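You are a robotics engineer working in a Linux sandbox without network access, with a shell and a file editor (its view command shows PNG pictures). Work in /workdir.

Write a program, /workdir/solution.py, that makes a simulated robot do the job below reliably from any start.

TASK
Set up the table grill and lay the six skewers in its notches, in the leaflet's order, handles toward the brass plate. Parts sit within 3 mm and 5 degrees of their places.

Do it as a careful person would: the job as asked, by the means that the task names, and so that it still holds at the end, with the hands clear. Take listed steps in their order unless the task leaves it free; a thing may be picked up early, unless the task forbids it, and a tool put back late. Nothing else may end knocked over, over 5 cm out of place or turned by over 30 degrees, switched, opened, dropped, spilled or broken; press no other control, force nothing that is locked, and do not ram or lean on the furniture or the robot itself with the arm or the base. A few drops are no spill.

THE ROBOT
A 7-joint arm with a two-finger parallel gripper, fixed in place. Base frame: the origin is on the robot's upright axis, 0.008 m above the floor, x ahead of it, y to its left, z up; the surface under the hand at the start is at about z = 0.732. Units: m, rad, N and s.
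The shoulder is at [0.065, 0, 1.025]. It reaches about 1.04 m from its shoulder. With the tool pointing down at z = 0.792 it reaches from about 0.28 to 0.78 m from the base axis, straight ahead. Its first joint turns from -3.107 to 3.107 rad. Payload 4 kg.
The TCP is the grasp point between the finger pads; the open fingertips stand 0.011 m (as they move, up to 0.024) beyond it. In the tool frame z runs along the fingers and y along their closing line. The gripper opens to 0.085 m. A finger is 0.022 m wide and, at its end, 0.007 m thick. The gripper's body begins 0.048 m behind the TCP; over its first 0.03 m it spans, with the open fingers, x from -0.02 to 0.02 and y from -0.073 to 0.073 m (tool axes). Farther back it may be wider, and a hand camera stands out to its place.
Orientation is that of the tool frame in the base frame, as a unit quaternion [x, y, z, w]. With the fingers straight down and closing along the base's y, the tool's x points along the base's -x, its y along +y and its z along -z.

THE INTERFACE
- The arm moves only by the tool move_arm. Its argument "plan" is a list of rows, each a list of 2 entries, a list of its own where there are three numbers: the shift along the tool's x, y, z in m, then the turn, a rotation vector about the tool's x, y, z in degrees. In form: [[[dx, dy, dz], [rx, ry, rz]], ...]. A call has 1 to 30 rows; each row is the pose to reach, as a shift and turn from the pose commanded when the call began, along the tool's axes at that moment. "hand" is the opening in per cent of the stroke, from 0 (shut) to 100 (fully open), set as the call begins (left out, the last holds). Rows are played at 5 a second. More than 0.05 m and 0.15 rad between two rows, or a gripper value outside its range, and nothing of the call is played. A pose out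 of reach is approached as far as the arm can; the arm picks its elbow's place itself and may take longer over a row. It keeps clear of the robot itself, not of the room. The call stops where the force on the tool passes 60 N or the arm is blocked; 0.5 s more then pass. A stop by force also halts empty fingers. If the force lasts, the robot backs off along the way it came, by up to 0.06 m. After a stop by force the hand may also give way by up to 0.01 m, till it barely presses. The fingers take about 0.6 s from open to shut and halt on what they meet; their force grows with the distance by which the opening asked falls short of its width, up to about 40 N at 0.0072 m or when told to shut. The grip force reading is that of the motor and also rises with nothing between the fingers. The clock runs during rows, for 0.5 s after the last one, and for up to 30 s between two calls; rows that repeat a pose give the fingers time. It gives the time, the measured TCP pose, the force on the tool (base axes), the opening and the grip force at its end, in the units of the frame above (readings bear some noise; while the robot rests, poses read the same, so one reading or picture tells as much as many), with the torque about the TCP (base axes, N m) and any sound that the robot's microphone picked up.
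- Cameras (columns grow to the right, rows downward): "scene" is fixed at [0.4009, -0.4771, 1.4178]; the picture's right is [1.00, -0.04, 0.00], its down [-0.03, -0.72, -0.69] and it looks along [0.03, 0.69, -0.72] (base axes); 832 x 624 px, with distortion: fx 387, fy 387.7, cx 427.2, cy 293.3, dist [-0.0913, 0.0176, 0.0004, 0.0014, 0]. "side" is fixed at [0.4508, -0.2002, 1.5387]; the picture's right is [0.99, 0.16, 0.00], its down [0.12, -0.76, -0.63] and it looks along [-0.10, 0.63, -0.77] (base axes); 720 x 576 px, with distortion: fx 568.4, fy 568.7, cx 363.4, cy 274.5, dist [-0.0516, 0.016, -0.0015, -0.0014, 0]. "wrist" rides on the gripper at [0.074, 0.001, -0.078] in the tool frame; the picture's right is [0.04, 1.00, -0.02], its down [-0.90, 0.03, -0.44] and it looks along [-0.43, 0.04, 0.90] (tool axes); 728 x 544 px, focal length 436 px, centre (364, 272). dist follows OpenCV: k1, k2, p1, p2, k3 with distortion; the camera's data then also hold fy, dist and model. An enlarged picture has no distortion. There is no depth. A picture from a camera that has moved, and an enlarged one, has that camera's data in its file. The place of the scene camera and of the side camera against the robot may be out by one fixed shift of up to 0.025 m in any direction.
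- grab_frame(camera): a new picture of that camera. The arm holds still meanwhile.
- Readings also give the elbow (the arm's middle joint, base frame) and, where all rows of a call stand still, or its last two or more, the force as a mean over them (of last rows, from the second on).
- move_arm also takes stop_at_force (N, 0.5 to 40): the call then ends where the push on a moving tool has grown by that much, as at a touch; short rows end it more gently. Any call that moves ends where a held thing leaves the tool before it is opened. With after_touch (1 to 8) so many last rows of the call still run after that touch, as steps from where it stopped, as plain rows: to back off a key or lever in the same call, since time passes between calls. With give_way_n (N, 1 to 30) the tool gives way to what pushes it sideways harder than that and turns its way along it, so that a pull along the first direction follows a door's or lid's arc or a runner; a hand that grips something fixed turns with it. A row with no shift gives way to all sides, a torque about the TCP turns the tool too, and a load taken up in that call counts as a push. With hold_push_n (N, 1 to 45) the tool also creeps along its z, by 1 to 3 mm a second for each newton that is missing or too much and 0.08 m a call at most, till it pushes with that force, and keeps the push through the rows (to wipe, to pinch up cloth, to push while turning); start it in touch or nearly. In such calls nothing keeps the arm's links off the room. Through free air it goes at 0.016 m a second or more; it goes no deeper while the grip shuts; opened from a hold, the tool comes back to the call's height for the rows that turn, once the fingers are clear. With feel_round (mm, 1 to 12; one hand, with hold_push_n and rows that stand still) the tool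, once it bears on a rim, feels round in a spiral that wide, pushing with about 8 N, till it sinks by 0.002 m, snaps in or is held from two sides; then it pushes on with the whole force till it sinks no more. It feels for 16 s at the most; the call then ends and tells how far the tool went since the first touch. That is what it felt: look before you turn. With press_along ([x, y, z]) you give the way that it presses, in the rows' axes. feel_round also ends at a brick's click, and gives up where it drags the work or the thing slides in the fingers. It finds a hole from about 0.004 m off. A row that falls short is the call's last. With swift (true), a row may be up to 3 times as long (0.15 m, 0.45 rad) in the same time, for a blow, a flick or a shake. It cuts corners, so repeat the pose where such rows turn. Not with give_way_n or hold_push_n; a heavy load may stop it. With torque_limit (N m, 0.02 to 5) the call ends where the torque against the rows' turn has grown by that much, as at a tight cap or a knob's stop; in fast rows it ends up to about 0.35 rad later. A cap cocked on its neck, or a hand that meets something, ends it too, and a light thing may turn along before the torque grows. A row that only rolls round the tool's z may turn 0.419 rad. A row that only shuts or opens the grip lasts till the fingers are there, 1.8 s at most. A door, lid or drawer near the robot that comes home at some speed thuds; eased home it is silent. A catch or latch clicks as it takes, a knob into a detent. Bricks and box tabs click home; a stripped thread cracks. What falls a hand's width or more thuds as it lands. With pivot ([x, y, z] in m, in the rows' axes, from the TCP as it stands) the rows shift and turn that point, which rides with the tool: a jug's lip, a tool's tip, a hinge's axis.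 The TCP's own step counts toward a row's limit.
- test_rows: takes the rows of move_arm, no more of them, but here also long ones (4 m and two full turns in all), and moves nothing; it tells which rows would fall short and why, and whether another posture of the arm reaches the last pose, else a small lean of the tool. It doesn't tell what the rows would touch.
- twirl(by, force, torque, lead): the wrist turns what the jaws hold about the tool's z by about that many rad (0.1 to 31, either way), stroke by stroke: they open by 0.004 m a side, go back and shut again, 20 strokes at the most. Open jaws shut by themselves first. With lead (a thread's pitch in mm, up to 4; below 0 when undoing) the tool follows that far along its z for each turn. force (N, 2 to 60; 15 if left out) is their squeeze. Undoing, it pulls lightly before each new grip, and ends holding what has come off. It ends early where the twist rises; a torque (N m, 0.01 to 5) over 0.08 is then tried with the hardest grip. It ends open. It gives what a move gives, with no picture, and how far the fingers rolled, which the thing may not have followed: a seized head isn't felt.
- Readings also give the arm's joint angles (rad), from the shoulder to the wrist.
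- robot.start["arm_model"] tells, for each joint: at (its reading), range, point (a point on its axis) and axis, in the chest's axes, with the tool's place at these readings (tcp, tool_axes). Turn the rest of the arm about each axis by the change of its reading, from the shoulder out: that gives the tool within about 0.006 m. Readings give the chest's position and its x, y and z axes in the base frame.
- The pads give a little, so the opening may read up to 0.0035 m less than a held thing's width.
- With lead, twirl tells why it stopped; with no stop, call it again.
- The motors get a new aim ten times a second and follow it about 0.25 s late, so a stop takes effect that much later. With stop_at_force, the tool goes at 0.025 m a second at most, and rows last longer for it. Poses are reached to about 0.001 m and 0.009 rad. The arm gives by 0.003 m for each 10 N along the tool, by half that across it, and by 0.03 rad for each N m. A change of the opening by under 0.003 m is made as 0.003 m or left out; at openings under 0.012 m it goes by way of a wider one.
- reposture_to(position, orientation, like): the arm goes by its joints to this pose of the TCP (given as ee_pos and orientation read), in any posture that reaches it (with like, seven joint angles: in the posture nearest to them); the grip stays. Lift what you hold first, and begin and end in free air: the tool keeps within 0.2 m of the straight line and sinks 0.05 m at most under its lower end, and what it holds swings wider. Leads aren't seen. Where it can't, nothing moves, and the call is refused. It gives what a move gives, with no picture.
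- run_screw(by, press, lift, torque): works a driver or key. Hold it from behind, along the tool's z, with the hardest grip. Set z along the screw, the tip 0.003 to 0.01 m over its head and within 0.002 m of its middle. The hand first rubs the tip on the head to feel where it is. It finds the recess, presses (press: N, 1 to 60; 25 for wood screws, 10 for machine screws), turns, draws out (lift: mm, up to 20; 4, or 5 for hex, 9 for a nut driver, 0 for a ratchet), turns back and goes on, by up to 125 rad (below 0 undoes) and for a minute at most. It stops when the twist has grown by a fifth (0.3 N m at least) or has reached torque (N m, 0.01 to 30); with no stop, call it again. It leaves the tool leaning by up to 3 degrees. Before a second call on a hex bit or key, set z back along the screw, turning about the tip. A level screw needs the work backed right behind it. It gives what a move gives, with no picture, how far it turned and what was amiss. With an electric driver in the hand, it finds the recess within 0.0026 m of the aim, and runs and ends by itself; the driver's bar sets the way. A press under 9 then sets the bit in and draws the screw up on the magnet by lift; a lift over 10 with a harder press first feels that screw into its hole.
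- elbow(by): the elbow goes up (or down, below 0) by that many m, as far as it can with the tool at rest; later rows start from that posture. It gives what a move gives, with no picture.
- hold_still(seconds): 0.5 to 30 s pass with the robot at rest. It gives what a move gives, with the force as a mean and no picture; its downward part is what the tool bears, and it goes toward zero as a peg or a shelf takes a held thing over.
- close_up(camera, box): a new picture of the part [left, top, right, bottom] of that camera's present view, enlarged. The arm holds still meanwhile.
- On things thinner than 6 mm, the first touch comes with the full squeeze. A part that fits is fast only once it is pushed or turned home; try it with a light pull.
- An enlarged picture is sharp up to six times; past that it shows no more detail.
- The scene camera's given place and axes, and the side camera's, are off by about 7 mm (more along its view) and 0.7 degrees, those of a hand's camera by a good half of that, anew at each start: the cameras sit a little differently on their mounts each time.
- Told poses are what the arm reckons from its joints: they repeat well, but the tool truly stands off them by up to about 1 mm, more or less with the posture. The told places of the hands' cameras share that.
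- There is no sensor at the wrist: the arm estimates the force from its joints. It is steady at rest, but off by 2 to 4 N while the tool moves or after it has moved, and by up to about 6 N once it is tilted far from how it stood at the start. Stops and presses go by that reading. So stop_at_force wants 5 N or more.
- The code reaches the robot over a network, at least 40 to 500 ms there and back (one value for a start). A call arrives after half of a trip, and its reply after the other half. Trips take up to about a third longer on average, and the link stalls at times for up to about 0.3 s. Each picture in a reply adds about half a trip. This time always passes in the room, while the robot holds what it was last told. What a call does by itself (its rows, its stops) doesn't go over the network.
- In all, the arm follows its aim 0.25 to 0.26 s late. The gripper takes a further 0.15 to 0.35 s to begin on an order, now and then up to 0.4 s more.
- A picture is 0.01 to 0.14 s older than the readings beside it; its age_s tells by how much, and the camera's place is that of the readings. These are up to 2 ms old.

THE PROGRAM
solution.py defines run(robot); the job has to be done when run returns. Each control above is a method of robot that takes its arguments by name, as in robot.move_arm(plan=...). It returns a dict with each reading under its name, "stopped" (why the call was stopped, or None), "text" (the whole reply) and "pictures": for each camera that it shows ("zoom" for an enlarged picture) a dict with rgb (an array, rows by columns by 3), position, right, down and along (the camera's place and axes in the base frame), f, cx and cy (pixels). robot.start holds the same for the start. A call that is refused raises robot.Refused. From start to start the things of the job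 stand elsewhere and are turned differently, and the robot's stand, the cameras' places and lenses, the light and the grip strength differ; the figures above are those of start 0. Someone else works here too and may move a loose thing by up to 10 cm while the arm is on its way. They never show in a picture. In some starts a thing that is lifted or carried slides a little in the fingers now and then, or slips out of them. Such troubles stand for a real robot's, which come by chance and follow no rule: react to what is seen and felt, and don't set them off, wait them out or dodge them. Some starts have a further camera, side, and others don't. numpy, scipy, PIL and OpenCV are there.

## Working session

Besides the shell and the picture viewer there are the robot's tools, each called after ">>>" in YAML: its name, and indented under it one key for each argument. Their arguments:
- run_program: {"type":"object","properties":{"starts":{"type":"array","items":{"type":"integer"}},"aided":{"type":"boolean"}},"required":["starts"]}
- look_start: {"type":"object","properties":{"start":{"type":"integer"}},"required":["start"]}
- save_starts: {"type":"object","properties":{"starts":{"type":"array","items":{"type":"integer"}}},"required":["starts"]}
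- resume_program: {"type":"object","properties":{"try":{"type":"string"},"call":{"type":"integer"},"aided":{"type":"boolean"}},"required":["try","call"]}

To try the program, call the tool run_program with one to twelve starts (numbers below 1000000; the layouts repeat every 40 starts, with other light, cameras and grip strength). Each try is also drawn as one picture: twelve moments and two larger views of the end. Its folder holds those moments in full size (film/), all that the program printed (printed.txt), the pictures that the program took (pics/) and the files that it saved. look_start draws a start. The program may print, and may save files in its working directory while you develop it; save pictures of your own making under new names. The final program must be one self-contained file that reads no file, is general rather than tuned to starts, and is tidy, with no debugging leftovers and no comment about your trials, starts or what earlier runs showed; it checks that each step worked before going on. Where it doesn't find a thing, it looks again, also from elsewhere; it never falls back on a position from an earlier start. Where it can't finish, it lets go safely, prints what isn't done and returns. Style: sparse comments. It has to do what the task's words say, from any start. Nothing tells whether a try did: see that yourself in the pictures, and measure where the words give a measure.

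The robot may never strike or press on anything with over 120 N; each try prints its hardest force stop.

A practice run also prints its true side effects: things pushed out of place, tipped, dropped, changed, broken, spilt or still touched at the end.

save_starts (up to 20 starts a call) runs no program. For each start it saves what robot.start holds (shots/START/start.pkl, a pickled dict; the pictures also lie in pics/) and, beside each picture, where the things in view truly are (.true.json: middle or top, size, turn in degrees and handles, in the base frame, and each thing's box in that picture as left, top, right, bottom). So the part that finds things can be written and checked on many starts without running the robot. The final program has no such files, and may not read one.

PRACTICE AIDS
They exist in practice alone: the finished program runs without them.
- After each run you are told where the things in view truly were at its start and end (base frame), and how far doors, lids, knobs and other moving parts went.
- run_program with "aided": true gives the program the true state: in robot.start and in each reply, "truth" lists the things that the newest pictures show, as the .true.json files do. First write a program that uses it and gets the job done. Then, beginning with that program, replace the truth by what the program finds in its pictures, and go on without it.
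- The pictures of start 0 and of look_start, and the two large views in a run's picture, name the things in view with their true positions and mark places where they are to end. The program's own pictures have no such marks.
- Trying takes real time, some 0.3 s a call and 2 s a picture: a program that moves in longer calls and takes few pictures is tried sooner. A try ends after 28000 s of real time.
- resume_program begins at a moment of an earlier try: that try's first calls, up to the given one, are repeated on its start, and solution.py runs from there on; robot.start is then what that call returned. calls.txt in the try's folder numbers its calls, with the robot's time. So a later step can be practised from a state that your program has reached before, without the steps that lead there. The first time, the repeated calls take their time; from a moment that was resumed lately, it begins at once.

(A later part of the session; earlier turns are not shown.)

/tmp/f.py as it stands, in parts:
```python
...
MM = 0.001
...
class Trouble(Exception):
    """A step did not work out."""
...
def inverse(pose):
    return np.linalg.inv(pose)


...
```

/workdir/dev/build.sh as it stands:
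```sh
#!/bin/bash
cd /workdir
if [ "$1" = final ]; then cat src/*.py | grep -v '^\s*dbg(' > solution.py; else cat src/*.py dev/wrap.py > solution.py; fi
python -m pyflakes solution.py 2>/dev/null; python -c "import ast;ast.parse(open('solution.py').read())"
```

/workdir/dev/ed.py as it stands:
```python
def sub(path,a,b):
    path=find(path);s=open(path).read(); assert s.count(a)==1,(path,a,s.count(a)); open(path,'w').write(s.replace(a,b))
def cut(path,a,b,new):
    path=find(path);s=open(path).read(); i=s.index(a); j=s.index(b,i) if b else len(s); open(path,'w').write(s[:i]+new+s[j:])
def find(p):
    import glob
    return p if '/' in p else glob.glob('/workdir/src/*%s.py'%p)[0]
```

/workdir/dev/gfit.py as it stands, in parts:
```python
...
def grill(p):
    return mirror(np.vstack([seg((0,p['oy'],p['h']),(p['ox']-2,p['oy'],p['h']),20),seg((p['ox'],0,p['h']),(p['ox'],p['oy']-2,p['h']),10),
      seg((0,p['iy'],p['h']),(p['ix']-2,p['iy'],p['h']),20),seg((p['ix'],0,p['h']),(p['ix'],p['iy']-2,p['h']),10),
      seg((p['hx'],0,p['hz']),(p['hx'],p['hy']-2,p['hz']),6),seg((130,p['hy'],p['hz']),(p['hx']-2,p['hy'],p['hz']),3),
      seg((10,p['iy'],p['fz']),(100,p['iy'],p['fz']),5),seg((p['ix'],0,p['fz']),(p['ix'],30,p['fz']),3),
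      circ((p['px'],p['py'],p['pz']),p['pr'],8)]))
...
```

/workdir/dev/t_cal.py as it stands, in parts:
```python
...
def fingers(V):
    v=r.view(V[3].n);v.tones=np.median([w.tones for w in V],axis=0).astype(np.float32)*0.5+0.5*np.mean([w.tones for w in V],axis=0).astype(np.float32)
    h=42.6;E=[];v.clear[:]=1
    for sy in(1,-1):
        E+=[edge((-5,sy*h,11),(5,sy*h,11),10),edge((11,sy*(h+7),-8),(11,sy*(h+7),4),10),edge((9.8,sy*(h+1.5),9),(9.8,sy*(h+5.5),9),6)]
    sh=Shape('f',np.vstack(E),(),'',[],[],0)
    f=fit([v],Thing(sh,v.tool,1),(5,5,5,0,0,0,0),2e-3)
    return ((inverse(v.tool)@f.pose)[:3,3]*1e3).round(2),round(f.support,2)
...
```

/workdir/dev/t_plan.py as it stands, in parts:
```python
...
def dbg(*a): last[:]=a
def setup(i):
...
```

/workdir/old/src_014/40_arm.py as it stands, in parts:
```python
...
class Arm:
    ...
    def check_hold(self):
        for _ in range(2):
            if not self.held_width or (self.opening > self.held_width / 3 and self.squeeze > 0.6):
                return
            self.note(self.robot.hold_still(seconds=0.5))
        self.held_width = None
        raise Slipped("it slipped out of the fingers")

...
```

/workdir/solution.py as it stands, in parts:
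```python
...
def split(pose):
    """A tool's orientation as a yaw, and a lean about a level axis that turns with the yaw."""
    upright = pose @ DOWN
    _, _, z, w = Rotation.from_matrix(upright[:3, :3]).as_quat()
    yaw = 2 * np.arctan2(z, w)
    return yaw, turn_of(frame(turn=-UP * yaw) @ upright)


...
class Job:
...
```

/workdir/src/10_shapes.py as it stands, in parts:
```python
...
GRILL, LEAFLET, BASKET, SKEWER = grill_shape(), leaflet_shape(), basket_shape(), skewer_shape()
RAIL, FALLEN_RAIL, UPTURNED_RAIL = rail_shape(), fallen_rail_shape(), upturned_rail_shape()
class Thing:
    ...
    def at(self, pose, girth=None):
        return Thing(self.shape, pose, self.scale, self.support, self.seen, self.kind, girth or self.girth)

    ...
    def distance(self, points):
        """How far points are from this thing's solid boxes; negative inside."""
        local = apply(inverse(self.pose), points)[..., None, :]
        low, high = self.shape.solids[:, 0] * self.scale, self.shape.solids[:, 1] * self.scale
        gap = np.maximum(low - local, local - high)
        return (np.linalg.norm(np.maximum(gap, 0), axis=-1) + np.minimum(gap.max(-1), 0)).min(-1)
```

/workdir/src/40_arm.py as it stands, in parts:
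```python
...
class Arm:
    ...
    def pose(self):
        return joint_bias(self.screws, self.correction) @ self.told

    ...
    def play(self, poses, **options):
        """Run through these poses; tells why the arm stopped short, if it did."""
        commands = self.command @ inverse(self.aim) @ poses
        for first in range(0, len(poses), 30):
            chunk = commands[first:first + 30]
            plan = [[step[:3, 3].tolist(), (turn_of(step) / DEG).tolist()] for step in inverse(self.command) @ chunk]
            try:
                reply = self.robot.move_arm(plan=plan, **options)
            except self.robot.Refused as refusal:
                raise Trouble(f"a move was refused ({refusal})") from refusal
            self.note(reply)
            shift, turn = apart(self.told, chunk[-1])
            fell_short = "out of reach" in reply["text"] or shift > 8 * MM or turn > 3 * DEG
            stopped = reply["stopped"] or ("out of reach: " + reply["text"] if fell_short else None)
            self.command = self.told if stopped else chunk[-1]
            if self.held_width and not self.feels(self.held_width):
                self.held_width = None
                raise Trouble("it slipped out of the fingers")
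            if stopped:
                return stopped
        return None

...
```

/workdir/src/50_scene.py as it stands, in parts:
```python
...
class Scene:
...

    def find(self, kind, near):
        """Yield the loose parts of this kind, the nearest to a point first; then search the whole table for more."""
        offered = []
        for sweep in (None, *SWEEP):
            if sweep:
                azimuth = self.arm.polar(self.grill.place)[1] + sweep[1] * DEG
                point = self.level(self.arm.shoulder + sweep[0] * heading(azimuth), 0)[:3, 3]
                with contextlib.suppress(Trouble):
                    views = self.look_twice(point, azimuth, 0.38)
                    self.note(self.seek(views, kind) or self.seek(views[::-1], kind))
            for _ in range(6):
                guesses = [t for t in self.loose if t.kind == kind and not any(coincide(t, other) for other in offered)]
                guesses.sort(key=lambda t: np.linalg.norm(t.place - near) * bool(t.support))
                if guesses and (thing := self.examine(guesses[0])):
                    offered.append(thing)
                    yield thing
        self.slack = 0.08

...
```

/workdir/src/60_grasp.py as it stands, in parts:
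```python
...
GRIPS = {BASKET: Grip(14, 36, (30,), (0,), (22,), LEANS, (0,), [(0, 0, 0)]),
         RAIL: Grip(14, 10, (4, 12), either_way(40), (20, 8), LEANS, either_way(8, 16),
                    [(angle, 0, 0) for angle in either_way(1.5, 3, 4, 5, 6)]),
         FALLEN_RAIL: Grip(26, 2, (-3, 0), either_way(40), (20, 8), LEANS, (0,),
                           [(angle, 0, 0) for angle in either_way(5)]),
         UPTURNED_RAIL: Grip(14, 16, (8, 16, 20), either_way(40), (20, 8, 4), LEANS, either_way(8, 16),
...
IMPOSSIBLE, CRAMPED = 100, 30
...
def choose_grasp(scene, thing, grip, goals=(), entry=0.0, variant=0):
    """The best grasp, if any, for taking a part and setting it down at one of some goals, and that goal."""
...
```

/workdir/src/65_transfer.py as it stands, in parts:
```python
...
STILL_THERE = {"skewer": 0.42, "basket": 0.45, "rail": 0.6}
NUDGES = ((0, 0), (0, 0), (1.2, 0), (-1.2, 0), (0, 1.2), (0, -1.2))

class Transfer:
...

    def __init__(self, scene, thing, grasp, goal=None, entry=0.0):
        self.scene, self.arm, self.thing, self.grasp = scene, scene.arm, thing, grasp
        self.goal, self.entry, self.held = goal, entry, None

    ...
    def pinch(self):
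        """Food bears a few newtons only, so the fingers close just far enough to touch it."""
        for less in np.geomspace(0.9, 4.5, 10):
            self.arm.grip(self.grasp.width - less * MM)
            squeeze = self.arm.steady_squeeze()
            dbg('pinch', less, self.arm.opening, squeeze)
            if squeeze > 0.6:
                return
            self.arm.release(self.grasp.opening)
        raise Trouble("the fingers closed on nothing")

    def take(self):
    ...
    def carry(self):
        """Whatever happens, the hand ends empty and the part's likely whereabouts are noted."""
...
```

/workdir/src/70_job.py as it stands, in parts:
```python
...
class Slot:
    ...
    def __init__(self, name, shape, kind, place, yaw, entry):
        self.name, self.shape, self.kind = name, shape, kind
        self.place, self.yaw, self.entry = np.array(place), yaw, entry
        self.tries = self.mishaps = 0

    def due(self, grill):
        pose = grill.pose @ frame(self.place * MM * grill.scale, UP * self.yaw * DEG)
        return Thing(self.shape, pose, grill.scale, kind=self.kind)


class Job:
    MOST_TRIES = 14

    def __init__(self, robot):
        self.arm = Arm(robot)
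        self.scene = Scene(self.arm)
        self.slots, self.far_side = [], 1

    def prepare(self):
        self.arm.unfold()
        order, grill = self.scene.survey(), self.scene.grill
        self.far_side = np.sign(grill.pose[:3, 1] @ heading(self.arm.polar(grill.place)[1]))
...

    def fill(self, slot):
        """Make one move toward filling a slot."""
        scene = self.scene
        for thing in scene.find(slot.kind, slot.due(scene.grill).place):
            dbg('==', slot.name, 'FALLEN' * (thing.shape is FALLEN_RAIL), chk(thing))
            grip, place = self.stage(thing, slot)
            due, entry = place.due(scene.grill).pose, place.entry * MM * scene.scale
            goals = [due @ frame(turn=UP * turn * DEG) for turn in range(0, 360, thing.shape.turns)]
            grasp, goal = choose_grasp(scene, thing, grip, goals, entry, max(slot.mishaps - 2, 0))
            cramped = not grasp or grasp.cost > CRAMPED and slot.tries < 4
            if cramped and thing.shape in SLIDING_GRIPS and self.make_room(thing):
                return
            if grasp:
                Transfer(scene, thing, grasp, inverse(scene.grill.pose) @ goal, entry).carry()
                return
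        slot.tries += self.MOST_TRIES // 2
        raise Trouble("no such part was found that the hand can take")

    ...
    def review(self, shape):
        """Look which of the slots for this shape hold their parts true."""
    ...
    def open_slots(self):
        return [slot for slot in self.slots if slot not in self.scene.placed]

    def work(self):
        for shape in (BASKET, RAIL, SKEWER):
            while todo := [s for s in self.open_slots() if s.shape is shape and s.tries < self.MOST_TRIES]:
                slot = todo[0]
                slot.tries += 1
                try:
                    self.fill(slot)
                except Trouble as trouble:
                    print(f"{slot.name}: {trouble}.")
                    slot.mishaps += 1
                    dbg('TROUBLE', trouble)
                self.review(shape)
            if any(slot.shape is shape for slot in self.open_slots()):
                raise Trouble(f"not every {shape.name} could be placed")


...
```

>>> resume_program:
  try: "048_start4032"
  call: 253
  aided: true

```text
start 4032: the program ran to its end; ended at 544 s after 108 calls; force stops 0; side effects: the hand isn't clear of skewer kefta0; picture: runs/052_start4032/film.png
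truly, at the start (base frame, m): table grill middle [0.553, 0.437, 0.789], turned -66.0 degrees; charcoal basket middle [0.238, 0.554, 0.77], turned -58.0 degrees; charcoal basket middle [0.548, 0.089, 0.77], turned -156.0 degrees; notched rail middle [0.473, 0.358, 0.758], turned -65.0 degrees; notched rail middle [0.418, 0.292, 0.758], turned -76.0 degrees; mince skewer middle [0.442, 0.678, 0.76], turned 108.0 degrees; chicken skewer middle [0.411, 0.711, 0.76], turned 109.0 degrees; pepper skewer middle [0.446, 0.636, 0.76], turned 110.0 degrees; mince skewer middle [0.768, 0.153, 0.76], turned 114.0 degrees; chicken skewer middle [0.751, 0.195, 0.76], turned 121.0 degrees; pepper skewer middle [0.701, 0.246, 0.76], turned -61.0 degrees; triangle pastry middle [0.692, -0.009, 0.758], turned -94.0 degrees; round biscuit middle [0.763, -0.031, 0.759], turned -106.0 degrees; long blue dish middle [0.763, -0.031, 0.749], turned -106.0 degrees; crescent pastry middle [0.842, -0.053, 0.76], turned -121.0 degrees; oblong plate middle [0.737, 0.199, 0.748], turned -57.0 degrees
truly, at the end (base frame, m): table grill middle [0.553, 0.437, 0.789], turned -66.0 degrees; charcoal basket middle [0.526, 0.498, 0.796], turned -66.0 degrees; charcoal basket middle [0.581, 0.377, 0.796], turned -66.0 degrees; notched rail middle [0.605, 0.461, 0.833], turned -66.0 degrees; notched rail middle [0.501, 0.414, 0.833], turned -66.0 degrees; mince skewer middle [0.442, 0.679, 0.76], turned 107.0 degrees; chicken skewer middle [0.411, 0.711, 0.76], turned 109.0 degrees; pepper skewer middle [0.446, 0.636, 0.76], turned 110.0 degrees; mince skewer middle [0.768, 0.153, 0.76], turned 114.0 degrees; chicken skewer middle [0.751, 0.195, 0.76], turned 121.0 degrees; pepper skewer middle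 [0.701, 0.246, 0.76], turned -61.0 degrees; oblong plate middle [0.442, 0.677, 0.748], turned -59.0 degrees; grill leaflet middle [0.84, 0.523, 0.877], turned -60.0 degrees
start 0.0255 0.0 [0.4, -0.4, 1.7] [0.4348, 0.6728, 0.7784]
20.15 (0.0207, [0.6, 0.3, 0.3, 0.1], [0.3, -0.6, 1.7]) (0.0204, [0.0, 0.0, 0.0], [-0.2, 0.0, 1.7]) [0.441, 0.678, 0.76] 0 [0.021, 0.203, 0.021] None
19.95 (0.0201, [1.0, 1.3, 1.1, 1.4], [-0.1, -0.9, 2.1]) (0.0197, [0.0, 0.1, 0.2], [-1.4, 0.8, 0.3]) [0.441, 0.678, 0.76] 0 [0.021, 0.203, 0.021] None
19.75 (0.0201, [0.8, 0.5, 0.5, 0.7], [1.4, -0.7, 0.4]) (0.0201, [0.1, 0.0, 0.0], [0.2, 0.4, 1.2]) [0.441, 0.678, 0.76] 0 [0.021, 0.203, 0.021] None
19.5 (0.0197, [1.5, 0.9, 1.0, 1.5], [-0.3, -0.4, 1.4]) (0.019, [0.0, 0.2, 0.3], [0.2, -1.0, 1.1]) [0.441, 0.678, 0.76] 0 [0.021, 0.203, 0.021] None
19.2 (0.0197, [0.6, 0.2, 0.1, 0.5], [0.8, -0.6, 3.4]) (0.0197, [0.1, 0.1, 0.1], [-1.5, 0.1, 2.2]) [0.441, 0.678, 0.76] 0 [0.021, 0.203, 0.021] None
19.0 (0.0197, [1.2, 1.8, 1.2, 1.6], [-0.7, -1.8, 1.0]) (0.019, [0.5, 1.6, 0.6], [-0.8, 0.4, 1.0]) [0.441, 0.678, 0.762] 6 [0.021, 0.203, 0.021] None
18.85 (0.018, [3.1, 2.8, 2.0, 2.9], [-0.4, 1.5, 0.8]) (0.018, [3.3, 2.5, 2.3], [-0.3, 0.0, 1.6]) [0.442, 0.678, 0.77] 6 [0.021, 0.203, 0.021] None
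18.6 (0.018, [1.8, 2.1, 2.1, 1.6], [-0.7, -0.4, 1.4]) (0.018, [2.1, 2.0, 1.8], [0.3, -0.3, 1.9]) [0.442, 0.677, 0.77] 7 [0.021, 0.203, 0.021] None
18.4 (0.0187, [1.2, 1.3, 1.4, 1.8], [-0.9, 0.5, 2.5]) (0.0184, [1.1, 1.5, 1.0], [0.9, 0.5, 1.1]) [0.442, 0.678, 0.77] 6 [0.021, 0.203, 0.021] None
```

```bash
cd /workdir && cp old/final_048.py solution.py; cat > dev/gstat.py <<'E'
import glob,re,collections,sys
S=collections.defaultdict(lambda:[0,0,0,0])
for f in sorted(glob.glob('runs/0*/dbg.txt')):
    if int(f[5:8])<int(sys.argv[1]): continue
    rows=[];cur=None
    for l in open(f):
        if '== ' in l:
            cur=dict(kind='mince' if 'mince' in l else 'cubes',g=[],p=0,t='') if 'skewer' in l else None
            if cur: rows.append(cur)
        elif cur and ' grasp cost' in l: cur['g'].append([float(x) for x in re.findall(r'-?\d+\.?\d*',l.split('cost')[1])])
        elif cur and ' pinch ' in l and 'STOP' not in l: cur['p']+=1
        elif cur and 'TROUBLE' in l: cur['t']=l
    for r in rows:
        if len(r['g'])!=1: continue
        g=r['g'][0];k=(r['kind'],'rolled' if abs(g[3])>2 else 'narrow' if g[7]<26.5 else 'wide')
        S[k][0]+=1;S[k][1]+='slipped' in r['t'];S[k][2]+=r['p']>1;S[k][3]+='met' in r['t']
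for k in sorted(S): print(k,'n %d slips %d multi-step %d met %d'%tuple(S[k]))
E
python dev/gstat.py 24; grep -n "class Trouble" -A3 src/*.py; sed -n '1,/def note/p' src/50_scene.py | sed -n '1,75p'; cat dev/t_plan.py | head -50
```

```text
('cubes', 'narrow') n 127 slips 1 multi-step 9 met 0
('cubes', 'rolled') n 29 slips 1 multi-step 1 met 0
('cubes', 'wide') n 71 slips 0 multi-step 2 met 0
('mince', 'narrow') n 46 slips 3 multi-step 4 met 0
('mince', 'rolled') n 20 slips 2 multi-step 2 met 1
('mince', 'wide') n 59 slips 0 multi-step 2 met 1
src/00_head.py:20:class Trouble(Exception):
src/00_head.py-21-    """A step did not work out."""
src/00_head.py-22-
src/00_head.py-23-


# ---------------------------------------------------------------- what stands where

USUAL_TABLE = 0.735
CLEAR = 0.135
SIZES = (0.89, 0.93, 0.97, 1.01, 1.05)
SWEEP = ((0.5, 0), (0.68, 24), (0.5, 28), (0.5, 54), (0.3, 38), (0.3, 0),
         (0.3, -38), (0.5, -54), (0.5, -28), (0.68, -24))
IN_NOTCH = RIM + NOTCH_FLOOR + ROD_R
RESTING_HEIGHTS = {BASKET: (0,), RAIL: (0,), FALLEN_RAIL: (7,), UPTURNED_RAIL: (0,),
                   SKEWER: (PLATE_FLOOR + FOOD_R, IN_NOTCH, FOOD_R)}


def fit_plane(points):
    """The leaning plane that holds most of the points; x is level, z points up and out."""
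    trios = points[np.random.default_rng(0).integers(len(points), size=(3, 3000))]
    normals = unit(np.cross(trios[1] - trios[0], trios[2] - trios[0]))
    near = np.abs(normals @ points.T - (normals * trios[0]).sum(1)[:, None]) < 2 * MM
    points = points[near[np.argmax(near.sum(1) * (np.abs(np.abs(normals[:, 2]) - 0.5) < 0.4))]]
    normal = np.linalg.svd(points - points.mean(0))[2][2]
    normal *= np.sign(normal[2])
    level, plane = unit(np.cross(UP, normal)), frame(points.mean(0))
    plane[:3, :3] = np.c_[level, np.cross(normal, level), normal]
    return plane


def coincide(a, b):
    return a.shape.name == b.shape.name and min(a.distance(b.place), b.distance(a.place)) < 3 * MM


def look_alike(views, a, b):
    """Whether two parts would make much the same picture in one of these views."""
    sights = [a.place + np.outer(np.linspace(-0.5, 0.5, 80), a.place - view.pose[:3, 3]) for view in views]
    in_line = b.distance(np.vstack(sights)).min() < 3 * MM and abs(a.pose[:3, 0] @ b.pose[:3, 0]) > 0.85
    return coincide(a, b) or (a.kind == b.kind and in_line)


def distinct(things, same=coincide):
    """Of things that are one and the same, keep the best seen."""
    kept = []
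    for thing in sorted(things, key=lambda t: -t.support * t.seen):
        if not any(same(thing, other) for other in kept):
            kept.append(thing)
    return kept


def freedom(shape, shift, turn):
    """Leeway in every way that shows in a shape's outline."""
    return shift, shift, shift, turn if shape is BASKET else 0, turn, turn, 0


class Scene:
    """The grill's frame has the brass plate on its -y side. A loose part without support is only a guess."""

    def __init__(self, arm):
        self.arm, self.table, self.loose, self.placed, self.slack = arm, USUAL_TABLE, [], {}, 0.0
        self.grill = self.leaflet = self.palette = self.scale = None

    def obstacles(self, but=None):
        parts = [thing for thing in self.loose if thing.support and thing is not but]
        return [self.grill, self.leaflet, *self.placed.values(), *parts]

    def go(self, target, above=0.03, load=np.zeros((0, 3))):
        """Travel over the things on the table and round the leaflet, with a load of points in tool axes."""
        arm, points = self.arm, np.vstack([hand_points(STROKE), load])
        widest = arm.polar(self.grill.place)[0] + (0.02 if self.leaflet else -0.08) if self.grill else 0.5
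        for _ in range(3):
            for radius in np.linspace(max(widest, 0.36), max(widest - 0.16, 0.36), 5):
                route = arm.route(target, self.table + CLEAR + above, radius)
                room = [self.leaflet.distance(apply(pose, points)).min() if self.leaflet else 1 for pose in route]
                if min(room) >= min(0.035, room[0], room[-1]):
                    break
            stopped = arm.play(route)
            if not stopped or apart(arm.pose, target)[0] < 5 * MM and apart(arm.pose, target)[1] < 3 * DEG:
__name__='x';exec(open('dev/lay.py').read())
class R: pass
last=[]
def dbg(*a): last[:]=a
def setup(i):
    r=R();r.start=pickle.load(open('shots/%d/start.pkl'%i,'rb'));job=Job(r);sc=job.scene;arm=job.arm
    T=layout(i);g=[t for t in T if t['name']=='table grill'][0];k=g['size'][0]/0.3;sc.table=g['foot_top_z'][0];sc.scale=k
    th=truth_things(T,k)
    for t in th: t.support=1
    sc.grill=[t for t in th if t.shape is GRILL][0];sc.loose=[t for t in th if t.shape is not GRILL]
    az=arm.polar(sc.grill.place)[1]
    sc.leaflet=Thing(LEAFLET,frame(sc.grill.place+0.2*heading(az)+0.14*UP,UP*(az-np.pi/2))@frame(turn=(60*DEG,0,0))@frame((0.135,-0.082,0)),0.41)
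    arm.unfold=lambda:None;sc.survey=lambda:['mince','chicken','pepper']*2
    job.prepare();return job
def tryit(job,t,grip,slot):
    sc=job.scene;due=slot.due(sc.grill).pose;e=slot.entry*MM*sc.scale
    g,goal=choose_grasp(sc,t,grip,[due@frame(turn=UP*a*DEG) for a in range(0,360,t.shape.turns)],e)
    if not g: return 'FAIL'
    tool=choose_tilt(job.arm,g,goal,e,sc.obstacles(t))[1]
    if g.cost>17:
        for P in (t.pose@g.hold,tool):
            o=min(sc.obstacles(t),key=lambda o:o.distance(apply(P,hand_points(g.opening))).min());d=o.distance(apply(P,hand_points(g.opening)))
            print('    ',slot.name,o.kind,'%.1f'%(d.min()*1e3),hand_points(g.opening)[d.argmin()],'strain %.1f'%strain(job.arm,P))
    allg.append((t.kind,g.cost,np.arcsin(-g.hold[0,2])/DEG,(g.opening-g.width)*1e3,g.pivot[0]*1e3,np.arcsin(g.hold[1,2])/DEG))
    return '%s:%.0f/%.0f/%.0f'%(t.kind[0],g.cost,np.arcsin(-g.hold[0,2])/DEG,np.arccos(min(1,(tool@inverse(g.settled))[2,2]))/DEG)
allg=[]
for i in map(int,sys.argv[1:]) if sys.argv[1:] else range(40):
    job=setup(i);sc=job.scene;out=[];t0=time.time()
    for t in sc.loose:
        if os.environ.get('FLIP') and t.shape is SKEWER and t.pose[:3,0]@t.place>0: t.pose=t.pose@frame(turn=UP*np.pi,pivot=(-0.0255*sc.scale,0,0))
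    for slot in job.slots:
        t=min((t for t in sc.loose if t.kind==slot.kind),key=lambda t:np.linalg.norm(t.place-slot.due(sc.grill).pose[:3,3]))
        if slot.name=='rail 2':
            lying = Slot("tabs", FALLEN_RAIL, "rail", (0, 0, FLOOR + TAB_TOP + 7), 90 - 90 * -job.far_side, 5)
            u=Thing(RAIL,lying.due(sc.grill).pose@frame((0, -13 * MM * sc.scale, 0), (-np.pi / 2, 0, 0)),sc.scale)
            out.append('['+tryit(job,u,CORNER_GRIPS[RAIL],job.on_tabs(RAIL,-1))+"]")
            u=job.on_tabs(UPTURNED_RAIL,1).due(sc.grill);out.append("{"+tryit(job,u,*job.stage(u,slot))+"}%.0f"%allg[-1][5])
        out.append(tryit(job,t,GRIPS[t.shape],slot));sc.loose.remove(t);sc.placed[slot]=t.at(slot.due(sc.grill).pose)
    if any('FAIL' in o or int(o.split(':')[1].split('/')[0])>13 for o in out): print(i,'%.0fs'%(time.time()-t0),' '.join(o for o in out if 'FAIL' in o or int(o.split(':')[1].split('/')[0])>13))
A=np.array([g[1:] for g in allg if g[0] in ('mince','chicken','pepper')]);print(np.percentile(A,[0,10,50,90,100],axis=0).round(1).T)
```

```bash
cd /workdir && cp -r src old/src_048 && python - <<'E'
exec(open('dev/ed.py').read())
sub('head','''    """A step did not work out."""
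''','''    """A step did not work out."""


class Slipped(Trouble):
    """The held part has left the fingers."""
''')
sub('arm','raise Trouble("it slipped out of the fingers")','raise Slipped("it slipped out of the fingers")')
sub('scene','''    def find(self, kind, near):
        """Yield the loose parts of this kind, the nearest to a point first; then search the whole table for more."""''','''    def find(self, kind, rank):
        """Yield the loose parts of this kind, the lowest in rank first; then search the whole table for more."""''')
sub('scene','guesses.sort(key=lambda t: np.linalg.norm(t.place - near) * bool(t.support))','guesses.sort(key=lambda t: rank(t) if t.support else 0)')
sub('transfer','''NUDGES = ''','''PINCH_FORCES = (0.6, 0.9, 1.4, 1.8)
NUDGES = ''')
sub('transfer','''goal=None, entry=0.0):''','''goal=None, entry=0.0, slips=0):''')
sub('transfer','''self.goal, self.entry, self.held = goal, entry, None''','''self.goal, self.entry, self.slips, self.held = goal, entry, slips, None''')
sub('transfer','''so the fingers close just far enough to touch it."""''','''so the fingers barely touch it at first, and press a little more after a slip."""''')
sub('transfer','if squeeze > 0.6:','if squeeze > np.take(PINCH_FORCES, self.slips, mode="clip"):')
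sub('job','self.tries = self.mishaps = 0','self.tries = self.mishaps = self.slips = 0')
sub('job','''    def fill(self, slot):
        """Make one move toward filling a slot."""
        scene = self.scene
        for thing in scene.find(slot.kind, slot.due(scene.grill).place):''','''    def rank(self, slot, thing):
        """Near parts go first. But mince is hard to hold between other skewers: take the freer, and free the other."""
        scene = self.scene
        way = np.linalg.norm(thing.place - slot.due(scene.grill).place)
        if thing.shape is not SKEWER or scene.grill.distance(thing.place) < 0.05:
            return way
        if thing.kind == "mince":
            grasp = choose_grasp(scene, thing, GRIPS[SKEWER], [slot.due(scene.grill).pose])[0]
            return 1 + 5 * way + (grasp.cost if grasp else IMPOSSIBLE)
        return 1 + min((t.distance(thing.place) for t in scene.loose if t.kind == "mince" and t.support), default=way)

    def fill(self, slot):
        """Make one move toward filling a slot."""
        scene = self.scene
        for thing in scene.find(slot.kind, functools.partial(self.rank, slot)):''')
sub('job','inverse(scene.grill.pose) @ goal, entry).carry()','inverse(scene.grill.pose) @ goal, entry, slot.slips).carry()')
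sub('job','''                    slot.mishaps += 1
''','''                    slot.mishaps += 1
                    slot.slips += isinstance(trouble, Slipped)
''')
E
grep -n "def distance" -A12 src/10_shapes.py; grep -n "def grill_shape" -A32 src/10_shapes.py; grep -n "\.find(" src/*.py; cat dev/lay.py | head -20; dev/build.sh
```

```text
150:    def distance(self, points):
151-        """How far points are from this thing's solid boxes; negative inside."""
152-        local = apply(inverse(self.pose), points)[..., None, :]
153-        low, high = self.shape.solids[:, 0] * self.scale, self.shape.solids[:, 1] * self.scale
154-        gap = np.maximum(low - local, local - high)
155-        return (np.linalg.norm(np.maximum(gap, 0), axis=-1) + np.minimum(gap.max(-1), 0)).min(-1)
156-
39:def grill_shape(rails=()):
40-    """The grill, with a rail on its rim at each of these y."""
41-    edges = mirrored([edge((0, 63.5, RIM), (132, 63.5, RIM), 20), edge((134.3, 32, RIM), (134.3, 62, RIM), 8),
42-                      edge((134.3, 0, RIM), (134.3, 28, RIM), 4, 0.3), edge((0, 50.1, RIM), (126, 50.1, RIM), 12, 0.5),
43-                      edge((128.7, 0, RIM), (128.7, 48, RIM), 8, 0.5), edge((149.4, 0, 66), (149.4, 28, 66), 6),
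44-                      edge((140, 29.8, 66), (148, 29.8, 66), 2),
45-                      arc(np.array([PIN_X, PIN_Y, PIN_TOP - 0.5]), 2.9, range(0, 360, 45), 0.5)])
46-    for y in rails:
47-        edges = np.vstack([edges[np.abs(edges[:, 1] - y) > 8], rail_edges() + np.r_[0, y, RIM, np.zeros(7)]])
48-    solids = [((-134, -64, 0), (134, 64, FLOOR)),
49-              ((-134, 50, 0), (134, 64, RIM)), ((-134, -64, 0), (134, -50, RIM)),
50-              ((128, -64, 0), (134, 64, RIM)), ((-134, -64, 0), (-128, 64, RIM)),
51-              ((134, -30, 55), (150, 30, 67)), ((-150, -30, 55), (-134, 30, 67))]
52-    return Shape("grill", edges, (RIM, 66, RIM + RAIL_TOP)[:2 + bool(rails)], "dark",
53-                 [(-130, 130, 60, 1), (-150, 150, 85, -1)], solids, 180, 0.55)
54-
55-
56-def basket_shape():
57-    edges = [edge((46.9, 0, BASKET_RIM), (46.9, 55, BASKET_RIM), 12, ridge=1),
58-             edge((0, 59.9, BASKET_RIM), (42, 59.9, BASKET_RIM), 10, ridge=1),
59-             edge((12, 0, TAB_TOP - 1), (12, 5, TAB_TOP - 1), 2, 0.4),
60-             edge((0, 7, TAB_TOP - 1), (10, 7, TAB_TOP - 1), 3, 0.4)]
61-    return Shape("basket", mirrored(edges), (BASKET_RIM, TAB_TOP - 1), "dark",
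62-                 [(-43, 43, 56, 1), (-65, 65, 78, -1)],
63-                 [((-48, -61, 0), (48, 61, 28)), ((-12, -7, 0), (12, 7, 50))], 180, 0.75)
64-
65-
66-def rail_edges():
67-    top, low = RAIL_TOP, NOTCH_FLOOR
68-    edges = [arc(np.array([PIN_X, 0, low]), 3.5, range(15, 150, 30)), edge((131, 0, low), (131, 6, low), 3, 1.5),
69-             edge((119, 7, low), (130, 7, low), 3)]
70-    for i in range(4):
71-        a = max(0.0, (i - 0.5) * NOTCH_PITCH + 5.8)
src/70_job.py:93:        for thing in scene.find(slot.kind, functools.partial(self.rank, slot)):
exec(open('dev/lib.py').read())
def layout(i):
    T={}
    for f in glob.glob('shots/%d/**/*.true.json'%i,recursive=True):
        d=json.load(open(f))
        for t in (d if isinstance(d,list) else d.get('things',d)): T[(t['name'],tuple(t.get('centre',t.get('top',()))))]=t
    return list(T.values())
if __name__=='__main__':
  S=np.array([0.06,0,1.025]);import collections;names=collections.defaultdict(list)
  for i in range(40):
    T=layout(i);g=[t for t in T if t['name']=='table grill'][0];k=g['size'][0]/0.3;z=g['foot_top_z'][0];c=np.array(g['centre'])
    for t in T:
        if 'centre' in t and 'foot_top_z' in t: names[t['name']].append((t['foot_top_z'][1]-z,np.hypot(*(np.array(t['centre'])-S)[:2])))
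    az=np.arctan2(*(c-S)[1::-1]);L=[t for t in T if 'leaflet' in t['name']]
    need=[]
    for t in truth_things(T,k):
        if t.shape is SKEWER:
            best=0
            for P in (t.pose,t.pose@HALF_TURN):
                for l in range(0,60,3):
```

```bash
cd /workdir && python - <<'E'
exec(open('dev/ed.py').read())
sub('job','scene.grill.distance(thing.place) < 0.05:','np.hypot(*(thing.place - scene.grill.place)[:2]) < 0.16:')
sub('job','''    MOST_TRIES = 14

''','')
sub('job','slot.tries += self.MOST_TRIES // 2','slot.tries += 5')
sub('job','''    def work(self):
        for shape in (BASKET, RAIL, SKEWER):
            while todo := [s for s in self.open_slots() if s.shape is shape and s.tries < self.MOST_TRIES]:
                slot = todo[0]
                slot.tries += 1
                try:
                    self.fill(slot)
                except Trouble as trouble:
                    print(f"{slot.name}: {trouble}.")
                    slot.mishaps += 1
                    slot.slips += isinstance(trouble, Slipped)
                    dbg('TROUBLE', trouble)
                self.review(shape)
''','''    def attempt(self, slot):
        slot.tries += 1
        try:
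            self.fill(slot)
        except Trouble as trouble:
            print(f"{slot.name}: {trouble}.")
            slot.mishaps += 1
            slot.slips += isinstance(trouble, Slipped)
            dbg('TROUBLE', trouble)
        self.review(slot.shape)

    def work(self):
        """Fill the slots in their order; one that keeps failing gets a second round after the others of its shape."""
        for shape in (BASKET, RAIL, SKEWER):
            for most_tries in (10, 18):
                while todo := [slot for slot in self.open_slots() if slot.shape is shape and slot.tries < most_tries]:
                    self.attempt(todo[0])
''')
E
dev/build.sh; grep -n MOST_TRIES src/*; cat > dev/t_rank.py <<'E'
src=open('dev/t_plan.py').read().split('allg=[]\n')[0];exec(src);allg=[]
import multiprocessing as mp,collections
def one(a):
    i,seed,new=a
    job=setup(i);sc=job.scene;out=[]
    sk=[t for t in sc.loose if t.shape is SKEWER]
    if seed:
        rng=np.random.default_rng(seed*100+i)
        for side in (1,-1):
            P=[t for t in sk if side*(t.place-sc.grill.place)@sc.grill.pose[:3,0]>0]
            for t,k in zip(P,rng.permutation([t.kind for t in P])): t.kind=str(k)
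    for slot in job.slots:
        due=slot.due(sc.grill).pose;t0=time.process_time()
        t=min((t for t in sc.loose if t.kind==slot.kind),key=(lambda t:job.rank(slot,t)) if new else lambda t:np.linalg.norm(t.place-due[:3,3]))
        dt=time.process_time()-t0
        if t.shape is SKEWER:
            g,_=choose_grasp(sc,t,GRIPS[SKEWER],[due],slot.entry*MM*sc.scale)
            c='cramped' if not g or g.cost>CRAMPED else 'rolled' if abs(g.hold[1,2])>.03 else 'narrow' if g.opening-g.width<6*MM else 'wide'
            out.append((new,'mince' if t.kind=='mince' else 'cubes',c,i,seed,slot.name,dt,g.cost if g else 100))
        sc.loose.remove(t);sc.placed[slot]=t.at(due)
    return out
import sys,types;m=types.ModuleType('x');m.one=one;sys.modules['x']=m
with mp.Pool() as p: A=sum(p.map(one,[(i,s,n) for i in range(40) for s in (0,1,2) for n in (0,1)]),[])
C=collections.Counter(a[:3] for a in A)
for k in sorted(C): print(k,C[k])
print('max rank time',max(a[6] for a in A))
for n in (0,1): print(n,[(a[3],a[5][7],a[2],round(a[7])) for a in A if a[0]==n and a[4]==0 and a[2] in('cramped','rolled')])
E
time OMP_NUM_THREADS=1 python dev/t_rank.py
```

```text
Still running in the background as job /tmp/bash_jobs.1000/7294d1a79440 (pid 14261).
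```

```bash
cat /tmp/bash_jobs.1000/7294d1a79440/stdout /tmp/bash_jobs.1000/7294d1a79440/stderr; nproc
```

```text
(0, 'cubes', 'narrow') 294
(0, 'cubes', 'rolled') 46
(0, 'cubes', 'wide') 140
(0, 'mince', 'cramped') 1
(0, 'mince', 'narrow') 100
(0, 'mince', 'rolled') 31
(0, 'mince', 'wide') 108
(1, 'cubes', 'narrow') 284
(1, 'cubes', 'rolled') 67
(1, 'cubes', 'wide') 129
(1, 'mince', 'narrow') 87
(1, 'mince', 'rolled') 14
(1, 'mince', 'wide') 139
max rank time 4.966838528999915
0 [(0, '3', 'rolled', 7), (4, '3', 'rolled', 5), (6, '3', 'rolled', 11), (10, '1', 'rolled', 4), (10, '3', 'rolled', 5), (11, '2', 'rolled', 5), (11, '3', 'rolled', 6), (11, '6', 'rolled', 11), (12, '2', 'rolled', 5), (14, '1', 'rolled', 25), (17, '3', 'rolled', 9), (18, '3', 'rolled', 5), (18, '4', 'rolled', 5), (18, '6', 'rolled', 5), (19, '4', 'rolled', 5), (23, '3', 'rolled', 11), (26, '5', 'rolled', 9), (32, '1', 'rolled', 9), (32, '2', 'rolled', 6), (33, '1', 'rolled', 2), (33, '4', 'rolled', 8), (36, '1', 'rolled', 7), (36, '4', 'rolled', 6), (37, '4', 'rolled', 10), (39, '5', 'rolled', 6)]
1 [(0, '2', 'rolled', 6), (4, '6', 'rolled', 5), (6, '3', 'rolled', 11), (9, '2', 'rolled', 6), (10, '2', 'rolled', 7), (10, '3', 'rolled', 5), (11, '3', 'rolled', 6), (11, '5', 'rolled', 5), (11, '6', 'rolled', 11), (12, '5', 'rolled', 5), (14, '3', 'rolled', 5), (14, '4', 'rolled', 5), (18, '2', 'rolled', 6), (18, '3', 'rolled', 5), (18, '6', 'rolled', 5), (23, '3', 'rolled', 11), (24, '3', 'rolled', 7), (26, '5', 'rolled', 9), (32, '2', 'rolled', 13), (32, '4', 'rolled', 5), (33, '1', 'rolled', 2), (33, '3', 'rolled', 10), (36, '3', 'rolled', 12), (37, '2', 'rolled', 13), (39, '5', 'rolled', 6)]

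real	19m59.392s
user	38m56.868s
sys	0m0.580s
2
```

```bash
cd /workdir
ls runs | tail -22 | tr '\n' ' '; tail -32 runs/038_start162/solution.py; ls dev
```

```text
043_start2031 044_start2031 045_start2031 046_start2031 047_start2031 047_start2038 048_start4000 048_start4003 048_start4005 048_start4009 048_start4012 048_start4014 048_start4020 048_start4025 048_start4031 048_start4032 048_start4036 048_start4039 049_start4032 050_start4032 051_start4032 052_start4032     def __getattr__(s, name):
        def call(**kw):
            s.n += 1
            try: r = getattr(s._r, name)(**kw)
            except s.Refused as e: s.n -= 1; dbg('REFUSED', name, e); raise
            s._add(name, kw, r); return r
        return call
def dbg(*a, sep=' '): _L.lines.append(('[%d] ' % _L.n + sep.join(map(str, a))).replace('np.float64', ''))
def run(robot):
    global _L
    _L = _Log(robot); t = _time.time(); c = _time.process_time()
    np.set_printoptions(suppress=True, linewidth=200)
    _cal = calibrate
    def _save(views):
        r = _cal(views); np.save('corr.npy', r[0]); return r
    globals()['calibrate'] = _save
    try: _run(_L)
    finally:
        _pickle.dump(_L.log, open('log.pkl', 'wb'))
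        open('dbg.txt', 'w').write('\n'.join(_L.lines) + '\n')
        print('real %.0f s, cpu %.0f s, %d calls' % (_time.time() - t, _time.process_time() - c, _L.n))

_prep = Job.prepare
def _prepare(self):
    _prep(self)
    for s in self.slots[:3]: s.tries = 1
    self.scene.placed[self.slots[2]] = self.slots[2].due(self.scene.grill)
    for s in self.slots[:2]: self.scene.placed[s] = s.due(self.scene.grill)
    self.review(RAIL)
    self.scene.suspect(self.slots[2].due(self.scene.grill))
    self.slots = self.slots[:4]
Job.prepare = _prepare
base.py
bench.py
build.sh
cal.py
collect.py
d.sh
dist.py
droop.py
ed.py
ends
ends.py
exp_grip.py
exp_rail.py
exp_stat.py
exp_stat2.py
exp_stat3.py
exp_stat4.py
exp_stat5.py
exp_stat6.py
geo.py
geo2.py
gfit.py
gfit2.py
gstat.py
last.py
lay.py
leaf.py
lengthwise.py
lib.py
lm.py
log.py
ls.py
m.py
mont.py
pinch.py
plot.py
pst.py
resume_rail2.py
rolls.py
scn.py
show.py
size.py
slid.py
slips.py
spots.py
stats.py
strip.py
sum.py
t_cal.py
t_det.py
t_det2.py
t_f.py
t_leaf.py
t_plan.py
t_rank.py
t_seek.py
t_share.py
t_sweep.py
t_up.py
t_zoom.py
tilts.py
wrap.py
```

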